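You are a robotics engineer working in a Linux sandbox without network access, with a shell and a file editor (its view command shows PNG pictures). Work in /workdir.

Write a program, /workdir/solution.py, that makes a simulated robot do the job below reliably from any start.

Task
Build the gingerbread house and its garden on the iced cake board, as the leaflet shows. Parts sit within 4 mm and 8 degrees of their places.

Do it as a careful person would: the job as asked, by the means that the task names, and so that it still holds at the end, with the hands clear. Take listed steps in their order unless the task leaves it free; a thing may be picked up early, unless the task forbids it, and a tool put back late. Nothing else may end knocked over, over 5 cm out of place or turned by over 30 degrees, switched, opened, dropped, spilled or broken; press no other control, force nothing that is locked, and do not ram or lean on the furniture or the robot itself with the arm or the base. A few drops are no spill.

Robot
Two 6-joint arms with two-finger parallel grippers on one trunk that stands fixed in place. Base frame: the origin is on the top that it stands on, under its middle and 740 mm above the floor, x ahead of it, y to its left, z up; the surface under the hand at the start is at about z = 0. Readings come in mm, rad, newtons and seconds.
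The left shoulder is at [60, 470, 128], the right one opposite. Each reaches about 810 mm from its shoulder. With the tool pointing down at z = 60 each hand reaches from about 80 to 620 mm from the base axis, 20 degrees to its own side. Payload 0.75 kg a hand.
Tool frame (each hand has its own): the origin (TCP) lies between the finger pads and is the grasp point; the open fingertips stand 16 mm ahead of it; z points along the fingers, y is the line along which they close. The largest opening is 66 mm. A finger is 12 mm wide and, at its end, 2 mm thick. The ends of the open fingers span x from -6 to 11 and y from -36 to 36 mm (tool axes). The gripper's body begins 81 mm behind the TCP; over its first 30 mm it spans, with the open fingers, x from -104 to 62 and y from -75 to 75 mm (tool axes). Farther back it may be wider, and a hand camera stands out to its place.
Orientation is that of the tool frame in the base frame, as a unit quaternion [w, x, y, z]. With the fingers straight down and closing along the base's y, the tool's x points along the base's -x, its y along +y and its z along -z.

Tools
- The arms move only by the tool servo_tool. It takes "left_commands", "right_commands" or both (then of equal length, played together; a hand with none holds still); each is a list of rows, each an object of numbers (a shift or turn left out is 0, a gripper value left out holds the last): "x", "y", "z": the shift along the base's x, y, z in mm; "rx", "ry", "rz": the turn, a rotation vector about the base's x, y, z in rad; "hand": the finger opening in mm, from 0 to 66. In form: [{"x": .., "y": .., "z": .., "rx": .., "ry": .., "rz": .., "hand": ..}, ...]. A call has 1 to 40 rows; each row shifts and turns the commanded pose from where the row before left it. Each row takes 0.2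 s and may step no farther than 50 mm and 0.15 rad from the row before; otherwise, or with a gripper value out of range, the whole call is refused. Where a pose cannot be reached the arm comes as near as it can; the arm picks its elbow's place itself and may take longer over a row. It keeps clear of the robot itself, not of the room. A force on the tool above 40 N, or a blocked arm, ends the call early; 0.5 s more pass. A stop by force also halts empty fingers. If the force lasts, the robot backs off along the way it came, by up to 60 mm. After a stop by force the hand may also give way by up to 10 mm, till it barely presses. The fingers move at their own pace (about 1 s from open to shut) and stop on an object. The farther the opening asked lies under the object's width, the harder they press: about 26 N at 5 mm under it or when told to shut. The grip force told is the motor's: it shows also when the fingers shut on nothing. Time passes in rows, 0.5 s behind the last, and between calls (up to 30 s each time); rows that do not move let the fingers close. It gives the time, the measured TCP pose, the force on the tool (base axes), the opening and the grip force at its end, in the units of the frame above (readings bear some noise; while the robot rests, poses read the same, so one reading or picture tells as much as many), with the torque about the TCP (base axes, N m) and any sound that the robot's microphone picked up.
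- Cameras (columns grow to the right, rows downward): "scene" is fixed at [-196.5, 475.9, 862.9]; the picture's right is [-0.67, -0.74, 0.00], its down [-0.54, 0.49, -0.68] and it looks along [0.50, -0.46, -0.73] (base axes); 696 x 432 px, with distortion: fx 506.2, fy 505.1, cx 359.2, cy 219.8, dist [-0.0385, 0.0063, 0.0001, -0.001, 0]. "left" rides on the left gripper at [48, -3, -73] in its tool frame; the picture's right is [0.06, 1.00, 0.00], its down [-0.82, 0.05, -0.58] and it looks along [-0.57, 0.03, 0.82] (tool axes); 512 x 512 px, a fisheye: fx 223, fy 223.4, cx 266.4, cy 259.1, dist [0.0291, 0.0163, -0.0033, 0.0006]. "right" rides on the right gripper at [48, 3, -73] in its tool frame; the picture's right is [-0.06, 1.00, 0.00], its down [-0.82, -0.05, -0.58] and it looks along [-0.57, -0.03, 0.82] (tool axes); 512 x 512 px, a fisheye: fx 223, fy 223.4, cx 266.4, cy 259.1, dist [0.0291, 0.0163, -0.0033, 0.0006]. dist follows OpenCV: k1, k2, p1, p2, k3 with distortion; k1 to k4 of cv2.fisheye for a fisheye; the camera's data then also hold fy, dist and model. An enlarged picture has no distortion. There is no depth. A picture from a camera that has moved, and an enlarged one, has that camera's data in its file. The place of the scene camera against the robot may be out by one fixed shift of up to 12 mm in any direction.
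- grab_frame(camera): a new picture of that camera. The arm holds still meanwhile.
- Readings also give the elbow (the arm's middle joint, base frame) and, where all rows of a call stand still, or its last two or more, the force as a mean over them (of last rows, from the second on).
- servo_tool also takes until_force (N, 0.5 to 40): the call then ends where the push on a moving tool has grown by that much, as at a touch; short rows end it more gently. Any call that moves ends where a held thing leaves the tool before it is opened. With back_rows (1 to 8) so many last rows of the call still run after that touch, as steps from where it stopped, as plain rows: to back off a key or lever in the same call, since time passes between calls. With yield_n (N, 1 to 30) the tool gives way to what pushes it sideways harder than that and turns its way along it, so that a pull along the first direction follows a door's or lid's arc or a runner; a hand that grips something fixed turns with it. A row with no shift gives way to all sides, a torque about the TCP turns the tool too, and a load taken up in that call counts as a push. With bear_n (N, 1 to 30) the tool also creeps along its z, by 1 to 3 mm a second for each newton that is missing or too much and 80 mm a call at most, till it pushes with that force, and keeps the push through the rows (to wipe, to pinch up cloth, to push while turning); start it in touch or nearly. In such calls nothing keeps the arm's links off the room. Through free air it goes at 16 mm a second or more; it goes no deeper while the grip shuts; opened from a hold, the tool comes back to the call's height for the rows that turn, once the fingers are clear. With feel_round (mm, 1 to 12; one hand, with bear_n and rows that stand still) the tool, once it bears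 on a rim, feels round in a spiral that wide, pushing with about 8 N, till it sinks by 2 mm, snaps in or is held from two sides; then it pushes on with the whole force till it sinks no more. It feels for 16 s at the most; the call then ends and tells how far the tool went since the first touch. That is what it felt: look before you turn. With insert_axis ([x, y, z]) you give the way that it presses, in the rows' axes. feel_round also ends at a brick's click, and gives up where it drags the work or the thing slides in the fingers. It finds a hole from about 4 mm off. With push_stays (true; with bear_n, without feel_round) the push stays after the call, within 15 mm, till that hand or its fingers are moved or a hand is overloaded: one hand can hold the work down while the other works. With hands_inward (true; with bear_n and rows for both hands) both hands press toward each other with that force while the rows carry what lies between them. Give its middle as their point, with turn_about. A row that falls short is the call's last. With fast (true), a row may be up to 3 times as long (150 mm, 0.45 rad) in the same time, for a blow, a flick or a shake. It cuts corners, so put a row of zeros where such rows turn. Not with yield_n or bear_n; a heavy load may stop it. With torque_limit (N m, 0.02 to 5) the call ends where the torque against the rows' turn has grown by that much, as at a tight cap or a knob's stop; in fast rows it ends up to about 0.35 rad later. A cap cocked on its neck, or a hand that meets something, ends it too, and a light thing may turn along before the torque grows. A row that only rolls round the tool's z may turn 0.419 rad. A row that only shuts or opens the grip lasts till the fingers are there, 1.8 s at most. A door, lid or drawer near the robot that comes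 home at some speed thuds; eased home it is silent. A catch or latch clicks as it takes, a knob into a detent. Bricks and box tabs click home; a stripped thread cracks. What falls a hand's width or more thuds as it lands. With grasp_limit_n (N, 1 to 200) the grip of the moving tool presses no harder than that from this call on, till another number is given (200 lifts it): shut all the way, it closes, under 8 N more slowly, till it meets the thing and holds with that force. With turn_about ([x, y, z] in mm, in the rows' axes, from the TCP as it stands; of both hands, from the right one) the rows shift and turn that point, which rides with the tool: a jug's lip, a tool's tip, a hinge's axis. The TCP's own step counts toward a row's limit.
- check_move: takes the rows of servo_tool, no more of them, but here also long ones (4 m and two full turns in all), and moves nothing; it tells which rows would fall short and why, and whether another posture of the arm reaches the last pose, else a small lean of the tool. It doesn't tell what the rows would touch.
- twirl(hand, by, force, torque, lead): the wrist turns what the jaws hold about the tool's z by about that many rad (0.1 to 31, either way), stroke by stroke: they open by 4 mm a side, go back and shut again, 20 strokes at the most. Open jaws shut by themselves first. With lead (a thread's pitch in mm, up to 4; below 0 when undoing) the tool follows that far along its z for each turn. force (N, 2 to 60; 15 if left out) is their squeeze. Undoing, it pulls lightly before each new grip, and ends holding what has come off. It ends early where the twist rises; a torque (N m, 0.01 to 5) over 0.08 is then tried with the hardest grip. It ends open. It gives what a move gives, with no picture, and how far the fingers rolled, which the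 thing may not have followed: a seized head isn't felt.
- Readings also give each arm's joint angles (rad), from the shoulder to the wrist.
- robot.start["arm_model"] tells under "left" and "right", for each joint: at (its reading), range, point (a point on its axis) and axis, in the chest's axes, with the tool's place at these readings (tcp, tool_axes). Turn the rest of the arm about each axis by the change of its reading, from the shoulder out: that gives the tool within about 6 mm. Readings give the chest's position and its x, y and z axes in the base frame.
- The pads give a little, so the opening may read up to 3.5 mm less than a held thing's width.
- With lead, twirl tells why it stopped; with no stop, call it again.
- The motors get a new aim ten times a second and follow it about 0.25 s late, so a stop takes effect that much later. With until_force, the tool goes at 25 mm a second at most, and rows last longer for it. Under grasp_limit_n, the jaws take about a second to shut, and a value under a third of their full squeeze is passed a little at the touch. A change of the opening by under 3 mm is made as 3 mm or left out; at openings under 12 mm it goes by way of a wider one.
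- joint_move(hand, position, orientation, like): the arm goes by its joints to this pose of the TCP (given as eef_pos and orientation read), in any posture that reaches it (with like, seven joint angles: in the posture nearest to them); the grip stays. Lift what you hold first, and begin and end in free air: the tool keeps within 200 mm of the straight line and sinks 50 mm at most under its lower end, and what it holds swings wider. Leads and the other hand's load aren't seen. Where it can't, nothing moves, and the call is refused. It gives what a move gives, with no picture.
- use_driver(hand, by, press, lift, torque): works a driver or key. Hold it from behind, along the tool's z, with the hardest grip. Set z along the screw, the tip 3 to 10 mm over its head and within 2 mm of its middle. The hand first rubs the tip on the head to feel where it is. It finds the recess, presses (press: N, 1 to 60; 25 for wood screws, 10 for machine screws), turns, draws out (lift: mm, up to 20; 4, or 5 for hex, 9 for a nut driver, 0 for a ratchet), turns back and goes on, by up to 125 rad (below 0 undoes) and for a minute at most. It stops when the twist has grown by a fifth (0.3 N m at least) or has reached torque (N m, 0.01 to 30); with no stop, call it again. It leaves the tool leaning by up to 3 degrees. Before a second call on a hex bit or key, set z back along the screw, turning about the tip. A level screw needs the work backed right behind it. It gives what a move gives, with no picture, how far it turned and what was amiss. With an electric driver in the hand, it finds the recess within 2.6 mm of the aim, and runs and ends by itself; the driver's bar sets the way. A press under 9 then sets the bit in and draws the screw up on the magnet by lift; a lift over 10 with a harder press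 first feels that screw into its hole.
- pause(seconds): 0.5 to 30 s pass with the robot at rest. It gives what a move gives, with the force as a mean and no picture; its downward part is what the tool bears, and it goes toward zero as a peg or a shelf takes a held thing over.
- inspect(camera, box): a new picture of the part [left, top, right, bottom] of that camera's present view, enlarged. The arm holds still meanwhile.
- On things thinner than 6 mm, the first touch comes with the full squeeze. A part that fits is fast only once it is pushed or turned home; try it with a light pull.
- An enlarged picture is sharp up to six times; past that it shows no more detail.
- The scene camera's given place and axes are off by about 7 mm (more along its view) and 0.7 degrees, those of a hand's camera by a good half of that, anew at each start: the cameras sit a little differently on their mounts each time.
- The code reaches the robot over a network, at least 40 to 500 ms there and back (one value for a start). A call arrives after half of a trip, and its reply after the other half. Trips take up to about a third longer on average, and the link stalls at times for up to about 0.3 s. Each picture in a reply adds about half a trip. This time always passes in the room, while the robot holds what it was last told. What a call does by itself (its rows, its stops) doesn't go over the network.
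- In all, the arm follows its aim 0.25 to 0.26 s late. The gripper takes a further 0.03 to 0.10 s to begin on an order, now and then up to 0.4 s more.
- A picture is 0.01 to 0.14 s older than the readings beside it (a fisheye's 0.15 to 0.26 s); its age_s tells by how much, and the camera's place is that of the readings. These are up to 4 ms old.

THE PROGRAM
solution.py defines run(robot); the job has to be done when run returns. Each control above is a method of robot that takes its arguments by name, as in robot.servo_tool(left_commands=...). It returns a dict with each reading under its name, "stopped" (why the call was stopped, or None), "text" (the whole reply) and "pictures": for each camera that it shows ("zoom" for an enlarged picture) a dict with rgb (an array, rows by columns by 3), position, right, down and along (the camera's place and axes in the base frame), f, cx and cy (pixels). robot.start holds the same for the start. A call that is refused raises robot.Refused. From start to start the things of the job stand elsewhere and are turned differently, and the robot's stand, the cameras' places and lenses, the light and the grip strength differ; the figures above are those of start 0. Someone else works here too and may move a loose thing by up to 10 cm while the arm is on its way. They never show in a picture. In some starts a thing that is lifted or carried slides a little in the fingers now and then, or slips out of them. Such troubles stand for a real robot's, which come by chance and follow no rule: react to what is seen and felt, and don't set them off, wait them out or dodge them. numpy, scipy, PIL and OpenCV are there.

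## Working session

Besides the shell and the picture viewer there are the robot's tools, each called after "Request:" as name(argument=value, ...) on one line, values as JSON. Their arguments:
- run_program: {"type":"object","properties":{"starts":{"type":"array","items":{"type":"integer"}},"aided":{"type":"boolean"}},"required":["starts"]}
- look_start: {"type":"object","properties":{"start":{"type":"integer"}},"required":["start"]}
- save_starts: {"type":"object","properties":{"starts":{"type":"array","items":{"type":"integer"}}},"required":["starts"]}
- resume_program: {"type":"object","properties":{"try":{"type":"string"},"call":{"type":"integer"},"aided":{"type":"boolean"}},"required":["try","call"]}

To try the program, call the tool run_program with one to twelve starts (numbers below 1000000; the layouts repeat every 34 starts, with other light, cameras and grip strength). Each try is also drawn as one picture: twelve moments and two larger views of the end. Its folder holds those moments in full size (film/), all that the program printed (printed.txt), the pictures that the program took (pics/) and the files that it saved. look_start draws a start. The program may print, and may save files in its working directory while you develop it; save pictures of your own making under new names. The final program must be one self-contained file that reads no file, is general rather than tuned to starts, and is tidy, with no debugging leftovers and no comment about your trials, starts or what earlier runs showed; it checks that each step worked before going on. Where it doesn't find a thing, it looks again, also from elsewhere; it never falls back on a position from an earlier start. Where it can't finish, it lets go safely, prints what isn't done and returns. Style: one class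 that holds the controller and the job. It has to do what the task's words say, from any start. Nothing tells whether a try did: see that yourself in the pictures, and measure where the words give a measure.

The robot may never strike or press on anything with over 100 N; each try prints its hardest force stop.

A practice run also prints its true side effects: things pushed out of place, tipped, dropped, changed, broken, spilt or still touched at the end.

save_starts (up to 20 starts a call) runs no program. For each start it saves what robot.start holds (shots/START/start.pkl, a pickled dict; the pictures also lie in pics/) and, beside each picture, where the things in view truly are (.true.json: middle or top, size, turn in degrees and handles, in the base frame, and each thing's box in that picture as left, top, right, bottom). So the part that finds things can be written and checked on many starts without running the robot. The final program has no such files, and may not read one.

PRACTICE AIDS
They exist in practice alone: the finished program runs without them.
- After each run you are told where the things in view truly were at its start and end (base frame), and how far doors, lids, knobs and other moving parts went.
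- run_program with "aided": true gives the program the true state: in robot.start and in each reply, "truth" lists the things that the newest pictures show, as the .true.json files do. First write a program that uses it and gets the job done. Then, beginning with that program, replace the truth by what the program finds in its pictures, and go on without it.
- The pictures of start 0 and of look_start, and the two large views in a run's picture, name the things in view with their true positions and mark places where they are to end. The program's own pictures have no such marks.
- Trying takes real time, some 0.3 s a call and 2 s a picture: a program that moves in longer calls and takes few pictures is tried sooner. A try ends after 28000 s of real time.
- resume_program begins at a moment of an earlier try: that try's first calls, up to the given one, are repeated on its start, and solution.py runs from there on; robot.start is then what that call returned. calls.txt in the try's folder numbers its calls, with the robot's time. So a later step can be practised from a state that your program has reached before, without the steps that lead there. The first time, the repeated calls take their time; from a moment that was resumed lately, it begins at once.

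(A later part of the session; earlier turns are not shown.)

```bash
cd /workdir && cat src/head.py src/geo.py src/kit.py src/main.py
```

```text
"""Builds the gingerbread house and its garden on the iced cake board.

Both hand cameras first calibrate the arms on the board and survey the table. Each part is then picked up, handed over
in mid-air where one arm cannot do it all, and led into its place under the eyes of both cameras. Lengths are in mm.
"""
import numpy as np
import cv2
from types import SimpleNamespace as Record
from scipy.linalg import block_diag
from scipy.sparse.csgraph import dijkstra
from scipy.spatial import ConvexHull
from scipy.spatial.distance import cdist
from scipy.spatial.transform import Rotation


def changed(record, **changes):
    return Record(**{**vars(record), **changes})


# ---------------------------------------------------------------- poses

def unit(v):
    v = np.asarray(v, float)
    return v / np.maximum(np.linalg.norm(v, axis=-1, keepdims=True), 1e-12)


def turn(vector):
    """Rotation matrix of a rotation vector."""
    return cv2.Rodrigues(np.asarray(vector, float).reshape(3, 1))[0]


def turn_vector(matrix):
    return Rotation.from_matrix(matrix[:3, :3]).as_rotvec()


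def pose(x=0.0, y=0.0, z=0.0, yaw=0.0, pitch=0.0, roll=0.0):
    """A shift in mm and turns in degrees about z, then the new y, then the new x."""
    T = np.eye(4)
    T[:3, :3] = Rotation.from_euler('ZYX', [yaw, pitch, roll], degrees=True).as_matrix()
    T[:3, 3] = x, y, z
    return T


def frame(position, axes):
    T = np.eye(4)
    T[:3, :3], T[:3, 3] = axes, position
    return T


def inverse(T):
    return frame(-T[:3, :3].T @ T[:3, 3], T[:3, :3].T)


def carry(T, points):
    return np.asarray(points, float) @ T[:3, :3].T + T[:3, 3]


def nudged(T, step):
    """T shifted by step[:3] and turned about its origin by step[3:], both in the outer axes."""
    return frame(T[:3, 3] + step[:3], turn(step[3:]) @ T[:3, :3])


def gap(A, B):
    """The step that nudges A to B."""
    return np.r_[B[:3, 3] - A[:3, 3], turn_vector(B[:3, :3] @ A[:3, :3].T)]


def heading(T):
    return np.degrees(np.arctan2(T[1, 0], T[0, 0]))


def spread(*values):
    """Standard deviations of a pose: three in mm and three in degrees (or one of each)."""
    values = np.repeat(values, 6 // len(values)).astype(float)
    return np.r_[values[:3], np.radians(values[3:])]


# ---------------------------------------------------------------- solids

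def solid(*groups):
    """A rigid body from groups of (colour, list of point sets); each point set spans a convex piece."""
    pieces, edges = [], []
    for colour, clouds in groups:
        for cloud in clouds:
            cloud = np.asarray(cloud, float)
            hull = ConvexHull(cloud)
            planes = hull.equations[np.unique(hull.equations.round(4) + 0.0, axis=0, return_index=True)[1]]
            middle = (cloud.min(0) + cloud.max(0)) / 2
            for face, corners in enumerate(hull.simplices):
                for k, other in enumerate(hull.neighbors[face]):
                    a, b = hull.equations[face, :3], hull.equations[other, :3]
                    if other > face and a @ b < 0.9999:
                        edges.append((*cloud[np.delete(corners, k)], a, b, [len(pieces)] * 3))
            pieces.append((planes, middle, np.linalg.norm(cloud - middle, axis=1).max(), colour, cloud))
    planes = np.tile([0.0, 0.0, 0.0, -1.0], (len(pieces), max(len(p[0]) for p in pieces), 1))
    for k, piece in enumerate(pieces):
        planes[k, :len(piece[0])] = piece[0]
    edges = np.array(edges)
    dots = [np.linspace(a, b, int(min(np.linalg.norm(b - a) / 4, 40)) + 2) for a, b in edges[:, :2]]
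    clouds = [p[4] for p in pieces]
    lows, highs = np.array([c.min(0) for c in clouds]), np.array([c.max(0) for c in clouds])
    return Record(planes=planes, middles=np.array([p[1] for p in pieces]), radii=np.array([p[2] for p in pieces]),
                  colours=np.array([p[3] for p in pieces]), clouds=clouds, corners=np.vstack(clouds),
                  edges=edges[:, :4], owners=edges[:, 4, 0].astype(int), lows=lows, highs=highs,
                  dots=np.unique(np.vstack(dots).round(1), axis=0), middle=(lows.min(0) + highs.max(0)) / 2,
                  half=(highs.max(0) - lows.min(0)) / 2)


def squashed(body, share, axis, point):
    """A body that is pressed to a share of its size along an axis, about a point."""
    return solid(*[(colour, [cloud - (1 - share) * np.outer((cloud - point) @ axis, axis)])
                   for colour, cloud in zip(body.colours, body.clouds)])


def placed(body, T):
    return Record(body=body, T=T)


def plate(outline, thickness, y=0.0):
    """A convex outline in x and z, made thick along y."""
    return np.array([(x, y + side * thickness / 2, z) for x, z in outline for side in (-1, 1)], float)


def block(xs, ys, zs):
    return np.array([(x, y, z) for x in xs for y in ys for z in zs], float)


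def lathe(rings, x=0.0, y=0.0, sides=20):
    """A round piece about the z axis from (radius, height) pairs."""
    angles = np.arange(sides) * 2 * np.pi / sides
    return np.array([(x + r * np.cos(a), y + r * np.sin(a), z) for r, z in rings for a in angles])


def mirrored(clouds):
    return [np.asarray(cloud, float) * [side, 1, 1] for cloud in clouds for side in (1, -1)]


def cast(body, T, origin, rays):
    """Distance along each unit ray to the body at pose T (inf where it misses), and the piece that it meets."""
    start, rays = (origin - T[:3, 3]) @ T[:3, :3], rays @ T[:3, :3]
    offsets = body.middles - start
    along = rays @ offsets.T
    ray, piece = np.nonzero(((offsets ** 2).sum(1) - along ** 2 < body.radii ** 2) & (along > -body.radii))
    depth, met = np.full(len(rays), np.inf), np.zeros(len(rays), int)
    if len(ray):
        height = (body.planes[:, :, :3] @ start + body.planes[:, :, 3])[piece]
        rate = np.einsum('npk,nk->np', body.planes[piece, :, :3], rays[ray])
        rate[rate == 0] = 1e-12
        crossing = -height / rate
        enter = np.where(rate < 0, crossing, 0.0).max(1).clip(0)
        hit = np.nonzero(enter < np.where(rate > 0, crossing, np.inf).min(1))[0]
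        hit = hit[np.argsort(-enter[hit])]
        depth[ray[hit]], met[ray[hit]] = enter[hit], piece[hit]
    return depth, met


def distances(body, points, limit):
    """About how far points in the body's frame lie outside of it, up to limit; below zero within it."""
    result = np.full(len(points), float(limit))
    near = np.nonzero((np.abs(points - body.middle) < body.half + limit).all(1))[0]
    boxes = np.maximum(body.lows - points[near, None], points[near, None] - body.highs).max(-1)
    point, piece = np.nonzero(boxes < limit)
    heights = np.einsum('npk,nk->np', body.planes[piece, :, :3], points[near[point]]) + body.planes[piece, :, 3]
    np.minimum.at(result, near[point], np.maximum(heights.max(1), boxes[point, piece]))
    return result


def clearance(group, others, limit=12.0, floor=0.0):
    """The least distance between two groups of things, up to limit; the search ends below floor."""
    for a in group:
        back = inverse(a.T)
        for b in others:
            T = back @ b.T
            apart, spans = carry(T, b.body.middle) - a.body.middle, np.abs(T[:3, :3])
            if (np.abs(apart) < a.body.half + spans @ b.body.half + limit).all() and \
                    (np.abs(apart @ T[:3, :3]) < b.body.half + a.body.half @ spans + limit).all():
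                limit = distances(a.body, carry(T, b.body.dots), limit).min()
                if limit >= floor:
                    limit = distances(b.body, carry(inverse(T), a.body.dots), limit).min()
                if limit < floor:
                    return limit
    return limit


def rim(body, T, eye, step):
    """Points on the outlines of the body's pieces as seen from eye; step is their spacing as an angle.

    Gives the points, the outward directions (both in the body's frame) and their pieces."""
    eye = (eye - T[:3, 3]) @ T[:3, :3]
    a, b, first, second = body.edges.transpose(1, 0, 2)
    sight = unit((a + b) / 2 - eye)
    on = np.nonzero((first * sight).sum(1) * (second * sight).sum(1) < 0)[0]
    size = np.linalg.norm(np.cross(unit(a[on] - eye), unit(b[on] - eye)), axis=1) / step
    counts = np.floor(size + (on * 0.618) % 1).astype(int)
    edge = np.repeat(on, counts)
    share = (np.arange(len(edge)) - np.repeat(np.cumsum(counts) - counts, counts) + 0.5) / np.repeat(counts, counts)
    points = a[edge] + share[:, None] * (b - a)[edge]
    out = unit(np.cross((b - a)[edge], points - eye))
    out *= np.sign((out * (first + second)[edge]).sum(1))[:, None]
    return points, out, body.owners[edge]


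# ---------------------------------------------------------------- cameras

def project(view, points):
    """Pixels of points that are given in the camera's frame."""
    x, y, z = np.moveaxis(points, -1, 0)
    k = view.dist
    if view.model == 'fisheye':
        r = np.maximum(np.hypot(x, y), 1e-9)
        t = np.arctan2(r, z)
        t2 = np.minimum(t * t, 2.5)
        scale = t * (1 + t2 * (k[0] + t2 * (k[1] + t2 * (k[2] + t2 * k[3])))) / r
        x, y = x * scale, y * scale
    else:
        z = np.maximum(z, 1e-3)
        x, y = x / z, y / z
        if view.model == 'radial':
            r2 = np.minimum(x * x + y * y, 2.0)
            scale = 1 + r2 * (k[0] + r2 * (k[1] + r2 * k[4]))
            x, y = (x * scale + 2 * k[2] * x * y + k[3] * (r2 + 2 * x * x),
                    y * scale + 2 * k[3] * x * y + k[2] * (r2 + 2 * y * y))
    return np.stack([view.f * x + view.cx, view.fy * y + view.cy], -1)


def unproject(view, pixels):
    """Unit rays of pixels, in the camera's frame."""
    pixels = np.asarray(pixels, float).reshape(-1, 1, 2)
    K = np.array([[view.f, 0, view.cx], [0, view.fy, view.cy], [0, 0, 1]])
    undo = cv2.fisheye.undistortPoints if view.model == 'fisheye' else cv2.undistortPoints
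    return unit(np.c_[undo(pixels, K, view.dist)[:, 0], np.ones(len(pixels))])


def sample(image, pixels):
    """The image's values at pixels, interpolated; NaN outside of it."""
    flat = np.clip(pixels, -9, 9999).reshape(-1, 2).astype(np.float32)
    count = len(flat)
    flat = np.vstack([flat, np.zeros((1024 - count % 1024, 2), np.float32)]).reshape(-1, 1024, 2)
    values = cv2.remap(image, flat, None, cv2.INTER_LINEAR, borderMode=cv2.BORDER_CONSTANT, borderValue=(np.nan,) * 4)
    return values.reshape((-1,) + image.shape[2:])[:count].reshape(pixels.shape[:-1] + image.shape[2:])
from vision import *
from arm import *

# ---------------------------------------------------------------- the gripper

PINCH, LEAFLET_FOOT = np.array([3.2, 0.0, 10.0]), 470.0
FINGERS = [solid((BLACK, [np.r_[block((-1.8, 8.2), (-0.1, 1.6), [15]), block((-18.3, 17), (4.5, 21.6), [-30])] * flip]),
                 (OTHER, [np.r_[block((-18, 17), (5, 21), [-29]), block((-30, 31), (3, 27), (-41, -54)),
                                block((-21, 21), (4, 26), [-75])] * flip])) for flip in ([1, 1, 1], [1, -1, 1])]
PALM = solid((OTHER, [block((-24, 24), (-75, 75), (-75, -102)), block((24, 60), (-13, 13), (-72, -100)),
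                      block((-104, -30), (-26, 26), (-91, -140)), block((-38, 38), (-38, 38), (-102, -240))]))
FOREARM_BODY = solid((OTHER, [block((-40, 300), (-42, 42), (-38, 38))]))
ROOM = placed(solid((OTHER, [block((-200, 700), (-700, 700), (-40, 0)), lathe([(62, 0), (62, 75)], sides=8),
                             np.r_[lathe([(34, 0)], 12, sides=8), lathe([(34, 700)], -112, sides=8)],
                             plate([(LEAFLET_FOOT, 0), (700, 0), (700, 420)], 800, -50),
                             block((-200, 700), (-640, -578), (0, 700))]
                     + [block(xs, (y - half, y + half), (0, top)) for y in (470, -470)
                        for xs, half, top in (((-60, 160), 105, 100), ((0, 120), 60, 300))])), np.eye(4))

# ---------------------------------------------------------------- the kit, in mm
# A biscuit's frame lies in the middle of its foot, with x along it and z up. A roof's frame lies under it.

THICK, ICING, TRAY = 6.65, 14.0, 10.0
SOCKET = solid((OTHER, [lathe([(10, -TRAY), (10, 16)], sides=12)]))


def biscuits(*outlines):
    return [plate(outline, THICK) for outline in outlines]


def oblong(left, right, low, high):
    return [(left, low), (right, low), (right, high), (left, high)]


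def gable_body(doorway):
    sides = biscuits(oblong(36, 44, 0, 30.2), [(44, 0), (58, 0), (58, 50), (50.9, 57.1), (44, 64)],
                     [(50.9, 57.1), (58.7, 63.5), (64.3, 57.7), (58, 50)])
    sides += biscuits(oblong(13, 36, 0, doorway)) if doorway else []
    middle = biscuits([(-36, doorway), (36, doorway), (36, 72), (0, 108), (-36, 72)])
    pane = plate(oblong(-9.5, 9.5, 57, 77) if doorway else oblong(-15, 15, 31, 62), THICK + 0.1)
    return solid((GINGER, mirrored(sides) + middle), (OTHER, [pane]))


def notched(half, height, notch, depth, flare):
    """A slab with two notches in its foot, where it crosses the gables."""
    inner, outer = 40 - notch, 40 + notch
    ends = biscuits([(outer + flare[0], 0), (half, 0), (half, depth), (outer, depth), (outer, flare[1])])
    middle = [(side * x, z) for x, z in ((inner - flare[0], 0), (inner, flare[1]), (inner, depth)) for side in (1, -1)]
    return mirrored(ends) + biscuits(middle, oblong(-half, half, depth, height))


def tree_body(split):
    sides = biscuits([(4.2, 0), (26.7, 0), (14.6, 24.2), (4.2, 24.2)],
                     [(4.2, 24.2), (21.6, 24.2), (9.5, 47.2), (4.2, 47.2)])
    if split:
        sides += biscuits([(4.2, 47.2), (15.6, 47.2), (6.9, 61.6), (4.2, 61.6)])
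        return solid((GREEN, mirrored(sides) + biscuits(oblong(-4.2, 4.2, 0, 31.6))))
    top = biscuits(oblong(-4.2, 4.2, 32.7, 47.2), [(-15.6, 47.2), (15.6, 47.2), (0, 73)])
    return solid((GREEN, mirrored(sides) + top))


def cane_body():
    """Fourteen stripes up the stem and ten round the hook, white and red by turns."""
    def stripe(T, length):
        return carry(T, lathe([(3.9, -length / 2), (3.9, length / 2)], sides=12))

    stripes = [stripe(pose(z=z), 4) for z in range(2, 56, 4)]
    stripes += [stripe(pose(11, 0, 56, pitch=angle) @ pose(-10.83), 3.82) for angle in range(10, 200, 20)]
    return solid((RED, stripes[1::2]), (OTHER, stripes[::2]))


def board_body():
    def rail(x, y, yaw, offset, length):
        profile = [(0, 0), (4.25, 0), (4.25, 11.35), (3.75, 11.7), (1.5, 11.7), (0, 9.5)]
        return carry(pose(x, y, ICING, yaw) @ pose(offset), plate(profile, length))

    def rails(x, y, yaw, length):
        return [rail(x, y, yaw + side, 4.23, length) for side in (90, -90)]

    def stops(x, y, yaw, offset):
        return [rail(x, y, yaw + side, offset, 8.8) for side in (0, 180)]

    blue = rails(0, 85, 0, 61) + stops(0, 85, 0, 59.2) + stops(0, 5, 0, 59.2)
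    blue += rails(-21, -25, 90, 16.7) + stops(-21, -25, 90, 13.1) + [lathe([(9, ICING), (9, ICING + 16.1)], 92, -40)]
    blue += mirrored(rails(24, 5, 0, 13) + rails(80, -98, 0, 46.9) + stops(80, -98, 0, 33.2)
                     + rails(102, 34.5, 90, 11.5) + rails(102, 65.5, 90, 11.5) + stops(102, 50, 90, 28.1)
                     + [lathe([(10.5, ICING), (10.5, ICING + 16.2)], 26, -98)])
    path = [lathe([(7.15, ICING - 1), (7.15, ICING + 0.5)], x, -26 - 19 * k)
            for k, x in enumerate((-0.85, 4.35, 8.9, 5.7, -0.2))]
    return solid((BLUE, blue), (COCOA, path), (WHITE, [block((-138, 138), (-118, 118), (0, 10.5)),
                                                       block((-134, 134), (-114, 114), (1, ICING))]))


def across(points, yaws, width, cost=0.0, roll=0.0, eye=-np.inf, spare=14.0, within=np.eye(4)):
    """Lines along which the fingers may close: through points of the frame within, along its y turned by each yaw.

    The fingers open by spare more than the width, and the hand's camera has to be higher than eye."""
    return [Record(T=within @ pose(*point, yaw, roll=roll), width=width, opening=min(width + spare, 66.0), cost=cost, eye=eye)
            for point in points for yaw in yaws]


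def rim_to_rim(spots, width, cost, upright=False, **more):
    """Lines across a flat part at spots (x, z), along its x or upright; those near its faces serve when it lies flat."""
    return [line for y in (0, 3.4, -3.4)
            for line in across([(x, y, z) for x, z in spots], [0 if upright else 90], width, cost + abs(y), 90 * upright, **more)]


def faces(body, step, to_biscuit=np.eye(4), cost=0.0):
    """Lines through a biscuit's faces, a little within its rim."""
    grid = block(np.arange(-9, 10) * step, [0], np.arange(1, 110, step))
    ring = carry(pose(roll=90), lathe([(1, 0)], sides=12))
    covered = [(distances(body, carry(to_biscuit, (grid[:, None] + radius * ring).reshape(-1, 3)), 1) < 0)
               .reshape(len(grid), -1).mean(1) for radius in (2.0, 5.5, 16.0)]
    return [across([point], [0], 7.0, cost + 4 * (1 - share), within=to_biscuit)[0]
            for point, core, share, wide in zip(grid, *covered) if core == 1 and share > 0.55 and wide < 1]


def rack(length):
    return solid((OTHER, [block((-length / 2, length / 2), (-8.5, 8.5), (-TRAY, 12))]))


def kind(body, lines, rests, holder=None, twin=True, far=None):
    """A sort of part: its body, where it can be pinched, how it can lie, what holds it upright, how it looks from afar."""
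    size = np.prod(body.highs - body.lows, axis=1)
    rests = [pose(z=-carry(T, body.corners)[:, 2].min()) @ T for T in rests]
    colours = [colour for colour in dict.fromkeys((far or body).colours) if colour != OTHER]
    return Record(body=body, far=far or body, colours=colours, lines=lines, rests=rests, holder=holder, grasps=None, templates={},
                  centre=size @ body.middles / size.sum(), twins=[pose(), pose(yaw=180)] if twin else [pose()],
                  flip=pose(*2 * body.middle, pitch=180) if twin else pose(yaw=180))


def make_kinds():
    flat = [pose(), pose(roll=90)]
    roof_frame = pose(0, -41.7, THICK / 2, roll=-90)
    window, doorway, pointed, split = gable_body(0), gable_body(47.8), tree_body(False), tree_body(True)
    wall = solid((GINGER, notched(57.8, 59.5, 4.23, 30.5, (2, 1.5))))
    slab = (GINGER, [carry(roof_frame, piece) for piece in notched(57.6, 83.4, 4.83, 13.9, (1.9, 3.7))])
    roof = solid(slab, (RED, [lathe([(8.6, THICK), (8.6, 16.4), (6.55, 22.8)], sides=14)]))
    fence = solid((GINGER, biscuits(*[[(x, 0), (x + 16, 0), (x + 16, 25.5), (x + 8, 33.4), (x, 25.5)]
                                      for x in (-32, -16, 0, 16)])))
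    arch = [(11.85 * np.cos(a), 31.2 + 12.15 * np.sin(a)) for a in np.linspace(0, np.pi, 9)]
    door = solid((COCOA, biscuits([(-11.85, 0), (11.85, 0)] + arch)))
    disc = lathe([(12.55, -3.4), (13.9, -2), (13.9, 2), (12.55, 3.4)], sides=24)
    lollipop = solid((YELLOW, [carry(pose(z=53.2, roll=90), disc)]), (WHITE, [lathe([(2.5, 0), (2.5, 40)], sides=10)]))
    chimney = solid((COCOA, mirrored([plate([(0, 13.2), (13.1, 0), (15.7, 0), (15.7, 34), (0, 34)], 21.6)])),
                    (WHITE, [block((-16.35, 16.35), (-11.35, 11.35), (34, 36.9))]))
    prongs = rim_to_rim([(51, 42), (-51, 42)], 14, 3, spare=5)
    boughs = rim_to_rim([(0, 25)], 43, 3) + rim_to_rim([(0, 48)], 31, 4)
    legs = rim_to_rim([(35.5, 24), (-35.5, 24)], 45, 3)
    cane, round_about = cane_body(), range(0, 180, 30)
    gumdrop = across([(0, 0, 14)], round_about, 17.4, eye=55) + across([(0, 0, 16.5)], round_about, 17.4, 1, eye=55)
    eaves = rim_to_rim([(51.2, 6), (-51.2, 6)], 12.8, 6, spare=6, within=roof_frame)
    return {
        'window gable': kind(window, faces(window, 7) + prongs, flat, rack(62)),
        'doorway gable': kind(doorway, faces(doorway, 7) + prongs + legs, flat, rack(62)),
        'wall': kind(wall, faces(wall, 6.5) + rim_to_rim([(0, 30), (22, 30), (-22, 30)], 60, 3, True), flat, rack(62)),
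        'door': kind(door, faces(door, 5) + rim_to_rim([(0, 15), (0, 26)], 24, 2), flat, rack(17)),
        'roof': kind(roof, gumdrop + eaves + faces(solid(slab), 12.5, roof_frame @ pose(z=6), 3),
                     [pose(), pose(roll=158), pose(roll=202)], twin=False),
        'chimney': kind(chimney, across([(0, 0, 24)], [0], 22) + across([(0, 0, 24)], [90], 32, 0.5)
                        + across([(9, 0, 16), (-9, 0, 16)], [0], 22, 1), flat + [pose(pitch=90), pose(roll=180)]),
        'split-top tree': kind(split, faces(split, 4.5) + boughs, flat, rack(40)),
        'pointed tree': kind(pointed, faces(pointed, 4.5) + boughs, flat, rack(40)),
        'fence': kind(fence, faces(fence, 4) + rim_to_rim([(8, 17), (-8, 17)], 34, 3, True), flat, rack(47)),
        'lollipop': kind(lollipop, across([(0, 0, 53), (0, 0, 58)], [0], 7) + rim_to_rim([(0, 53)], 28, 2)
                         + across([(0, 0, 28)], round_about, 5, 2), [pose(), pose(roll=89)], SOCKET),
        'cane': kind(cane, across([(3.3, 0, 63.7), (11.1, 0, 67), (0, 0, 55)], [0], 8) + rim_to_rim([(0, 22), (0, 38)], 8, 2)
                     + across([(0, 0, 30), (0, 0, 45)], round_about, 8, 1.5), flat + [pose(roll=-90)], SOCKET,
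                     twin=False, far=solid((STRIPED, cane.clouds)))}


def step(name, place, depth, lean=0.0):
    """A step of the leaflet: a part goes to a place on the board; it first touches depth before that.

    It comes from straight above, or from a way that leans by so many degrees toward the board's x."""
    return Record(name=name, place=place, depth=depth, up=pose(pitch=lean)[:3, 2])


LEAFLET = ([step('window gable', pose(0, 85, ICING), 11.7), step('doorway gable', pose(0, 5, ICING), 11.7)]
           + [step('wall', pose(x, 45, ICING, 90), 72.0) for x in (40, -40)]
           + [step('door', pose(-21, -25, ICING, 90), 11.7)]
           + [step('roof', pose(31.1 * s, 45, ICING + 77.1, 90 * s, roll=45), 14.2, -34 * s) for s in (1, -1)]
           + [step('chimney', pose(0, 67, ICING + 104.7), 8.0)]
           + [step('split-top tree', pose(x, 50, ICING, 90), 11.7) for x in (102, -102)]
           + [step('pointed tree', pose(x, 50, ICING), 61.8) for x in (102, -102)]
           + [step('fence', pose(x, -98, ICING), 11.7) for x in (80, -80)]
           + [step('lollipop', pose(92, -40, ICING), 16.2)]
           + [step('cane', pose(26 * s, -98, ICING, 90 - 90 * s), 16.2) for s in (1, -1)])


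def run(robot):
    Builder(robot).build()
```

```bash
cd /workdir && sed -n 1,440p src/job.py
```

```text
from world import *
from plan import *
from find import *

# ---------------------------------------------------------------- the controller and the job

ROW_KEYS = ('x', 'y', 'z', 'rx', 'ry', 'rz')
DRIFT = spread(0.6, 0.2)
GRIP_FORCE, LIFT, ATTEMPTS = 16.0, 28 * UP, 6
SURVEYS = [[('left', 290, 290), ('right', 290, -290)], [('left', 300, 50), ('right', 260, -50)],
           [('left', 170, 170), ('right', 170, -170)], [('left', 330, 400), ('right', 330, -400)]]
SAG, FRICTION = np.radians([[0, 1.1, 0.34, 0, 0, 0], [0.17, 0.97, 0.41, 0.21, 0.23, 0.22]])
BEARING = ('window gable', 'doorway gable', 'wall', 'roof', 'split-top tree')
PECKS = [(0, 0), (0, 0), (0, 0), (0, 0.6), (0.6, 0), (0, -0.6), (-0.6, 0), (0, 0)]
UNSEEN = placed(solid((OTHER, [block((60, 500), (-500, 500), (0, 122))])), np.eye(4))


def read_pose(reply, hand):
    w, x, y, z = reply[hand + '_orientation']
    return frame(reply[hand + '_eef_pos'], Rotation.from_quat([x, y, z, w]).as_matrix())


def friction_lag(hand, q, sliding):
    """About how far the joints' readings trail their commands; sliding runs from -1, backwards, to 1, forwards."""
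    load = np.radians([0, loads(hand, q)[1] - 7, 0, 0, 0, 0])
    return SAG + 0.155 * load - 0.8 * sliding * (FRICTION + 0.085 * load)


def matching(sort, T, place):
    """A place, taken the way round that is nearest to a part's pose T."""
    return min((place @ twin for twin in sort.twins), key=lambda goal: np.linalg.norm(gap(T, goal)[3:]))


def misfit(sort, T, place):
    """How far a part at T lies from a place, in mm and degrees."""
    goal = matching(sort, T, place)
    return np.linalg.norm(carry(T - goal, sort.body.middle)), np.degrees(np.linalg.norm(gap(T, goal)[3:]))


def sits(part, place):
    """Whether a part on the board is in its place, with something to spare."""
    mm, degrees = misfit(part.sort, part.local, place)
    return mm < 3.3 and degrees < 6.5


def least_width(grasp):
    return grasp.width - max(4.5, 0.15 * grasp.width)


def has_slipped(hand):
    return hand.load is not None and hand.width < least_width(hand.grasp)


def held_up(hand, way, lost):
    """Whether something is in a hand's way, by the share of a step that it has lost and by the force against it."""
    return lost > np.interp(-hand.force @ way, (6, 10, 22, 28), (2, 1, 1, 0.3))


class Builder:
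    """Builds the gingerbread house and its garden with both arms, guided by the two hand cameras."""

    def __init__(self, robot):
        self.robot = robot
        self.kinds = make_kinds()
        self.belief = Record(P=np.zeros((0, 0)), nodes=[], views=[])
        self.hands = {name: self.new_hand(name) for name in SIDE}
        self.board = add_node(self.belief, None, np.eye(4), spread(1, 1), name='board', body=board_body(), found=False,
                              doubted=False)
        names = [step.name for step in LEAFLET]
        self.parts = [add_node(self.belief, None, np.eye(4), spread(1, 1), name=name, sort=self.kinds[name],
                               body=self.kinds[name].body, found=False, goal=None, rise=LIFT, doubts=0) for name in names]
        self.holders, self.hazards, self.shunned, self.searches = [], [ROOM, UNSEEN], [], 0

    def new_hand(self, name):
        belief, read = self.belief, read_pose(self.robot.start, name)
        mount = inverse(read) @ as_view(self.robot.start['pictures'][name]).read
        doubt = np.radians([2.5] * 6 + [0.1, 0.3, 0.6, 0.6])
        arm = add_node(belief, None, np.zeros(10), doubt, hand=name, q=backward(name, read))
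        tool = add_node(belief, arm, np.eye(4), DRIFT)
        return Record(name=name, arm=arm, tool=tool, mount=mount, camera=add_node(belief, tool, mount, spread(3, 0.3)),
                      fingers=[add_node(belief, tool, pose(y=33 * s), body=b) for s, b in zip((1, -1), FINGERS)],
                      width=66.0, force=np.zeros(3), load=None, grasp=None, tint=None, command=None, aim=arm.q,
                      sliding=np.zeros(6), close_in=False, shut=False)

    def other(self, hand):
        return self.hands[OTHER_HAND[hand.name]]

    def holder_of(self, part):
        return next((hand for hand in self.hands.values() if hand.load is part), None)

    # ------------------------------------------------------------ where things are

    def joints(self, name, T):
        """The joint readings at which a hand's tool is truly at the poses T."""
        hand = self.hands[name]
        q = backward(name, T @ inverse(hand.tool.local))
        return q - (error_shares(name, q) @ hand.arm.local if q.ndim == 1 else hand.arm.local[:6])

    def tool_at(self, hand, q):
        """The tool's true pose at the joint readings q."""
        return forward(hand.name, q + error_shares(hand.name, q) @ hand.arm.local) @ hand.tool.local

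    def bodies(self, hand, q=None):
        """The gripper, the forearm and the load of a hand, as they are or at other joint readings."""
        frames = links(hand.name, (hand.arm.q if q is None else q) + hand.arm.local[:6])
        T = hand.tool.T if q is None else frames[6]
        load = [placed(hand.load.body, T @ hand.load.local)] if hand.load else []
        return hand_at(T, hand.width) + [placed(FOREARM_BODY, frames[2])] + load

    def standing(self, but=None):
        """All that stands on the table."""
        held = [hand.load for hand in self.hands.values()]
        return self.holders + [thing for thing in [self.board] + self.parts
                               if thing.found and not any(thing is other for other in held + [but])]

    def set_down(self, thing, T, sigma):
        """Takes a thing to stand at T on the table, whatever was believed of it before."""
        thing.parent, thing.local, thing.found = None, T, True
        loosen(self.belief, thing, sigma, keep=0)
        settle(self.belief)

    def lose(self, part):
        """Takes a part to have gone astray, somewhere near where it last was."""
        self.set_down(part, part.T, spread(5, 5))
        part.found = False

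    def obstacles(self, hand):
        return self.hazards + self.standing() + self.bodies(self.other(hand))

    def in_sight(self, hand):
        """All that a hand's camera may see."""
        other = self.other(hand)
        loads_held = [each.load for each in (hand, other) if each.load]
        return self.standing() + loads_held + hand.fingers + self.bodies(other)[:4]

    # ------------------------------------------------------------ moving

    def note(self, reply, moved):
        """Follows the hands to their poses as read; what was known of a reading's own error fades with the way gone."""
        for hand in self.hands.values():
            q = backward(hand.name, read_pose(reply, hand.name))
            keep = np.exp(-np.linalg.norm(q - hand.arm.q) / 0.35 - (0.03 if hand is moved else 0.005))
            hand.arm.q, hand.tool.local = q, nudged(np.eye(4), keep * gap(np.eye(4), hand.tool.local))
            loosen(self.belief, hand.tool, DRIFT * np.sqrt(1 - keep ** 2), keep=keep)
            hand.width, hand.force = reply[hand.name + '_width'], np.array(reply[hand.name + '_ft_force'])
            for finger, side in zip(hand.fingers, (1, -1)):
                finger.local = pose(y=side * hand.width / 2)
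        settle(self.belief)

    def take_command(self, hand):
        """Sets the arm's commanded pose, which all rows build on, to a known one that leaves the arm where it is."""
        q = np.clip(hand.arm.q - friction_lag(hand.name, hand.arm.q, 0), *JOINT_STOPS)
        T = forward(hand.name, q)
        x, y, z, w = Rotation.from_matrix(T[:3, :3]).as_quat().tolist()
        reply = self.robot.joint_move(hand=hand.name, position=T[:3, 3].tolist(), orientation=[w, x, y, z],
                                      like=np.insert(q, 2, 0).tolist())
        self.note(reply, hand)
        hand.command, hand.aim, hand.sliding = T, hand.arm.q, np.zeros(6)

    def send(self, hand, rows, **options):
        reply = self.robot.servo_tool(**{hand.name + '_commands': rows}, **options)
        self.note(reply, hand)
        self.say('text', [line for line in reply['text'].split('\n') if line.split(':')[0] not in reply]) #DEV
        if reply['stopped'] or 'out of reach' in reply['text']:
            for each in self.hands.values():
                each.command, each.aim = None, each.arm.q
            loosen(self.belief, self.board, spread(3, 3, 0, 0, 0, 1))
            raise RuntimeError('a move was stopped: %s' % (reply['stopped'] or 'out of reach'))
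        if any(has_slipped(each) for each in self.hands.values()):
            raise RuntimeError('a part has slipped out of the fingers')

    def drive(self, hand, postures):
        """Leads the joints' readings through postures, one a row, with commands that make up for most of the friction.

        Rows are rounded as the robot takes them, so that its commanded pose stays known."""
        if hand.command is None:
            self.take_command(hand)
        rows = []
        for q in postures:
            hand.sliding = np.clip(hand.sliding + (q - hand.aim) / (0.15 * FRICTION), -1, 1)
            command = forward(hand.name, np.clip(q - friction_lag(hand.name, q, hand.sliding), *JOINT_STOPS))
            step = gap(hand.command, command)
            count = int(max(np.linalg.norm(step[:3]) / 48, np.linalg.norm(step[3:]) / 0.145)) + 1
            step, hand.aim = np.r_[(step[:3] / count).round(1), (step[3:] / count).round(4)], q
            rows += [dict(zip(ROW_KEYS, step.tolist()))] * count
            hand.command = nudged(hand.command, count * step)
        rows.append({'x': 0.0})
        for k in range(0, len(rows), 40):
            self.send(hand, rows[k:k + 40])

    def leg(self, hand, start, end, pace):
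        """Postures from start to end, up to pace mm apart, that slow down toward both."""
        length = np.abs((end - start) * JOINT_LEVERS * [1, 1, 1, 1.2, 1.1, 2.4]).max()
        count = int(1.5 * length / pace) + 2
        return [start + (end - start) * (3 - 2 * t) * t * t for t in np.linspace(0, 1, count + 1)[1:]]

    def way_to(self, hand, q, margin=14.0, detours=0):
        return find_way(hand.name, hand.aim, q, lambda at: self.bodies(hand, at), self.obstacles(hand), margin, detours)

    def follow(self, hand, way):
        self.say('way', hand.name, len(way), np.degrees(way[-1]).round()) #DEV
        self.drive(hand, [at for a, b in zip([hand.aim] + way, way) for at in self.leg(hand, a, b, 36)])

    def travel(self, hand, q):
        """Goes to a posture by a way that keeps clear of everything; a hand that is hemmed in first goes straight up."""
        for _ in range(4):
            way, higher = self.way_to(hand, q) or self.way_to(hand, q, 5.0, 12), raised(hand.tool.T, 35)
            if way:
                return self.follow(hand, way)
            if clearance(self.bodies(hand), self.obstacles(hand), 8) >= 8 or leeway(self.joints(hand.name, higher)) < -4:
                break
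            self.slide(hand, higher, 6)
        raise RuntimeError('no free way for the %s hand' % hand.name)

    def slide(self, hand, T, pace):
        """Moves the tool along a straight line."""
        start = self.tool_at(hand, hand.aim)
        step = gap(start, T)
        count = int(max(np.linalg.norm(step[:3]), 150 * np.linalg.norm(step[3:])) / pace) + 1
        self.drive(hand, [self.joints(hand.name, nudged(start, step * (k + 1) / count)) for k in range(count)])

    def steer(self, hand, T, point, way):
        """A short move along way that also makes up for how far a point on the tool lies aside of its place at T."""
        tilt = gap(hand.tool.T, T)[3:]
        tilt *= 0.7 * max(0.0, 1 - 0.005 / max(np.linalg.norm(tilt), 1e-9))
        miss = carry(T, point) - carry(hand.tool.T, point)
        start = self.tool_at(hand, hand.aim) @ pose(*point)
        step = np.r_[0.8 * miss + 0.2 * way * (miss @ way), tilt]
        self.slide(hand, nudged(start, step) @ pose(*-point), 3)

    def approach(self, hand, T, point, way, tolerance):
        """Comes to T along way in ever shorter steps, till a point on the tool lies within tolerance sideways.

        Gives False where something is in the way."""
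        due, lost = None, 0.0
        for _ in range(16):
            miss = carry(T, point) - carry(hand.tool.T, point)
            ahead = miss @ way
            aside = np.linalg.norm(miss - ahead * way)
            lost = 0.0 if due is None else max(0.0, lost + ahead - due)
            self.say('  app %.2f lost %.1f' % (ahead, lost), (miss - ahead * way).round(2), np.degrees(gap(hand.tool.T, T)[3:]).round(2), self.robot.last.get(hand.name + '_ft_force')) #DEV
            if -2 < ahead < 1.5 and aside < tolerance or held_up(hand, way, lost / 6):
                break
            left = 0.45 * ahead - 0.5 if ahead > -0.7 else 7
            due = left + 0.4 * abs(ahead - left)
            self.steer(hand, pose(*-left * way) @ T, point, way)
        return not held_up(hand, way, lost / 6)

    def push(self, hand, T, point, way, stride=3):
        """Goes on along way toward T in short steps, with a point on the tool in line; gives False if it is held up."""
        ahead, lost = carry(T - hand.tool.T, point) @ way, 0.0
        for _ in range(60):
            if held_up(hand, way, lost / stride) or ahead < stride / 3:
                break
            self.steer(hand, raised(T, stride - ahead, way), point, way)
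            before, ahead = ahead, carry(T - hand.tool.T, point) @ way
            lost = max(0.0, lost + stride / 1.5 - 1.5 * (before - ahead))
            miss = carry(T - hand.tool.T, point) #DEV
            self.say('  down lost %.1f h %.1f' % (lost, ahead), (miss - way * ahead).round(2), np.degrees(gap(hand.tool.T, T)[3:]).round(2), self.robot.last.get(hand.name + '_ft_force')) #DEV
        return ahead < stride / 3

    def relax(self, hand):
        """Takes back whatever the arm presses with, so that it stays where it is by friction alone."""
        hand.aim, hand.sliding = hand.arm.q, np.zeros(6)
        self.drive(hand, [hand.aim])

    def grip(self, hand, width):
        hand.shut = width == 0
        self.send(hand, [{'hand': float(width)}, {'x': 0.0}], grasp_limit_n=GRIP_FORCE)

    def rest(self, hand):
        if np.abs(hand.aim - REST[hand.name]).max() > 0.05:
            self.travel(hand, REST[hand.name])

    # ------------------------------------------------------------ looking

    def picture(self, hand, points=None):
        """A picture of a hand's camera, enlarged round some points if they fill only a part of it."""
        box = None
        if points is not None:
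            local = carry(inverse(hand.camera.T), points)
            pixels = project(as_view(self.robot.start['pictures'][hand.name]), local)
            half = np.clip(np.ptp(pixels, axis=0).max() / 2 + 10, 44, 150)
            middle = np.clip((pixels.min(0) + pixels.max(0)) / 2, half, 512 - half)
            box = np.r_[middle - half, middle + half].round().astype(int).tolist() if half < 150 else None
        if box:
            shot = self.robot.inspect(camera=hand.name, box=box)['pictures']['zoom']
        else:
            shot = self.robot.grab_frame(camera=hand.name)['pictures'][hand.name]
        view = as_view(shot, white_of(shot['rgb']) if hand.tint is None else hand.tint)
        view.camera, view.hand = hand.camera, hand
        self.belief.views = [old for old in self.belief.views if old.hand is not hand] + [view]
        settle(self.belief)
        return view

    def measure(self, views, *things, least=0.4):
        """Finds things in the views, near where they are believed to be, and takes that in; gives the fit, or 0."""
        pairs = [(view, thing, self.in_sight(view.hand)) for view in views for thing in things]
        step, quality = search(self.belief, pairs)
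        before = things[0].T #DEV
        lines = [] #DEV
        if quality >= least:
            shift(self.belief, step)
            lines = refine(self.belief, pairs, step)
        self.seen(views, things[0], quality, lines, before) #DEV
        return quality if quality >= least else 0.0

    def spot(self, hands, part, views=None):
        """Measures a part in close views; where it does not fit well there, it is also sought more widely."""
        views, before = views or self.close_views(hands, part), remember(self.belief)
        near = self.measure(views, part)
        if near < 0.6:
            nearby = remember(self.belief)
            recall(self.belief, before)
            if self.seek(hands, part) > near + 0.05:
                return True
            recall(self.belief, nearby)
        return near > 0

    def seek(self, hands, part):
        """Measures a part that may have tipped, or swung round between the fingers or on its foot; gives the fit, or 0."""
        holder = self.holder_of(part)
        views = [self.picture(hand, carry(part.T, part.body.middle) + block(*[(-55, 55)] * 3)) for hand in hands]
        swings = [part.local]
        if holder:
            swings += [pose(*PINCH, pitch=angle) @ pose(*-PINCH) @ part.local for angle in range(20, 360, 20)]
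        elif part.T[2, 2] > 0.9 and (part.parent is None or part.sort.holder is SOCKET):
            swings += [part.local @ pose(yaw=angle) for angle in range(20, 360 // len(part.sort.twins), 20)]
        fits = [search(*self.trial(views, part, part.T @ inverse(part.local) @ local, spread(3, 7)), 300)[1] for local in swings]
        if max(fits) > max(fits[0] + 0.1, 0.55):
            part.local = swings[np.argmax(fits)]
        if holder:
            self.doubt_grip(holder, spread(5, 0.3, 5, 2, 15, 2))
        else:
            loosen(self.belief, part, spread(3, 3, 3, 7, 7, 7))
            settle(self.belief)
        if not self.measure(views, part):
            return 0.0
        loosen(self.belief, part, spread(0.7, 1.5))
        return self.measure(self.close_views(hands, part), part)

    def trial(self, views, part, T, sigma):
        """A belief of its own about a copy of a part at T, and the pairs by which to search for that copy in some views."""
        trial, copy = on_trial(part.body, T, sigma)
        return trial, [(pinned(view), copy, [copy if thing is part else thing for thing in self.in_sight(view.hand)])
                       for view in views]

    def check_way_round(self, hands, part):
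        """Makes sure by the hands' last pictures that a part does not lie end for end, if its ends differ or it has fallen over."""
        if len(part.sort.twins) == 1 or part.parent is None and part.T[2, 2] < 0.9:
            votes, count = np.sum([lead(view, part, part.T @ part.sort.flip, self.in_sight(view.hand))
                                   for view in self.belief.views if any(view.hand is hand for hand in hands)], axis=0)
            self.say('  round %.0f of %d' % (votes, count)) #DEV
            if votes > 8 + 0.25 * count:
                part.local = part.local @ part.sort.flip
                settle(self.belief)
                raise RuntimeError('the %s lies the other way round' % part.name)

    def close_views(self, hands, part, more=()):
        """Pictures of a part, and of more points; a hand that holds it finds out how far it gives between the fingers."""
        views = [self.picture(hand, np.vstack([self.around(part), *more])) for hand in hands]
        for hand, view in zip(hands, views):
            if hand.load is part:
                axis, middle = part.local[1, :3], carry(inverse(part.local), PINCH)
                share = min((hand.width + 1) / hand.grasp.width, 1.0)
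                trial, (pair,) = self.trial([view], part, part.T, spread(1.5, 2))
                for reach in (7, 4):
                    pair[1].body = squashed(part.sort.body, share, axis, middle)
                    shift(trial, search(trial, [pair], 300)[0])
                    share = min(share * (1 + widening(find_edges(outline(*pair), reach), axis, 0.4 / hand.grasp.width)), 1.0)
                part.body = squashed(part.sort.body, share, axis, middle)
                self.say('  squash %.3f width %.1f of %.1f' % (share, hand.width, hand.grasp.width)) #DEV
        return views

    def point_camera(self, hand, eye, marks, slants=(20, 8), keep_off=(), roll=None):
        """Takes a hand's camera to eye, facing some marks, if it gets there freely; its last joint may be asked to be near roll."""
        marks = np.atleast_2d(marks)
        tools = sighting(eye, marks.mean(0), hand.mount, slants)
        postures = self.joints(hand.name, tools)
        hidden = np.array([np.isfinite(first_met(hand_at(T, hand.width)[:2], eye, unit(marks - eye))[0]).mean() for T in tools])
        effort = np.abs(postures - hand.aim).sum(1) / 10 if roll is None else np.abs(postures[:, 5] - roll)
        for k in np.argsort((12 - leeway(postures)).clip(0) / 4 + tools[:, 2, 2] + effort + 6 * hidden)[:3]:
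            q = postures[k]
            if leeway(q) > 4 and hidden[k] < 0.2 and clearance(self.bodies(hand, q), self.obstacles(hand) + list(keep_off), 25, 25) >= 25:
                way = self.way_to(hand, q)
                if way:
                    self.follow(hand, way)
                    return True
        return False

    def watch(self, hand, marks, other=None, keep_off=(), but=None):
        """Takes a hand to a good place to look at marks from, if there is one; another hand may be looking already."""
        screens = self.standing(but) + self.bodies(self.other(hand))[:4]
        places = vantage_points(marks, screens, other)
        wider = np.r_[marks, marks.mean(0) + 1.3 * (marks - marks.mean(0))]
        return any(self.point_camera(hand, eye, wider, (14, 2), keep_off) for eye in places)

    def survey(self, hand, target):
        """Pictures of the table around a target, from above and from all sides that the hand gets to."""
        views = []
        for around, up in [(0, 90)] + [(angle, 58) for angle in range(0, 360, 60)]:
            if any(self.point_camera(hand, target + pose(yaw=around, pitch=-up - more)[:3, 0] * reach, target, (0, 10))
                   for more, reach in ((0, 340), (0, 290), (10, 320), (15, 270))):
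                views.append(fixed(self.picture(hand)))
        return views

    # ------------------------------------------------------------ getting ready

    def locate_board(self):
        """Looks for the board from above, from one place after another."""
        for name, x, y, z in (('left', 250, 130, 310), ('right', 250, -130, 310), ('left', 340, 40, 350), ('right', 200, -40, 350)):
            hand, board = self.hands[name], self.board
            self.rest(self.other(hand))
            if hand.load or not self.point_camera(hand, np.array([x, y, z]), (300, 0, 0)):
                continue
            view, before = self.picture(hand), remember(self.belief)
            for sigma in (10, 40) if board.found else ():
                loosen(self.belief, board, spread(sigma, sigma, 0, 0, 0, sigma / 4))
                if self.measure([view], board, least=0.5):
                    return
            known = board.found
            self.set_down(board, find_board([fixed(view)], board.body), spread(15, 15, 0.5, 0.2, 0.2, 5))
            if self.measure([view], board, least=0.5):
                return
            board.found = known
            recall(self.belief, before)
        raise RuntimeError('the board is not to be seen')

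    def calibrate(self, hand):
        """Looks at the board and at the fingers from several postures, which shows the arm's and the camera's errors."""
        self.rest(self.other(hand))
        good = 0
        for x, y, z, roll in [(250, 130, 290, 0), (230, 70, 265, 1), (340, 170, 255, -1), (230, 220, 285, 2),
                              (300, 80, 260, -2), (370, 240, 290, 1), (210, 130, 270, -1)]:
            eye = np.array([x, -SIDE[hand.name] * y, z])
            if not self.point_camera(hand, eye, carry(self.board.T, (0, 0, ICING)), (20,), roll=1.1 * roll):
                continue
            view = self.picture(hand)
            if not self.measure([view], self.board, least=0.5):
                continue
```

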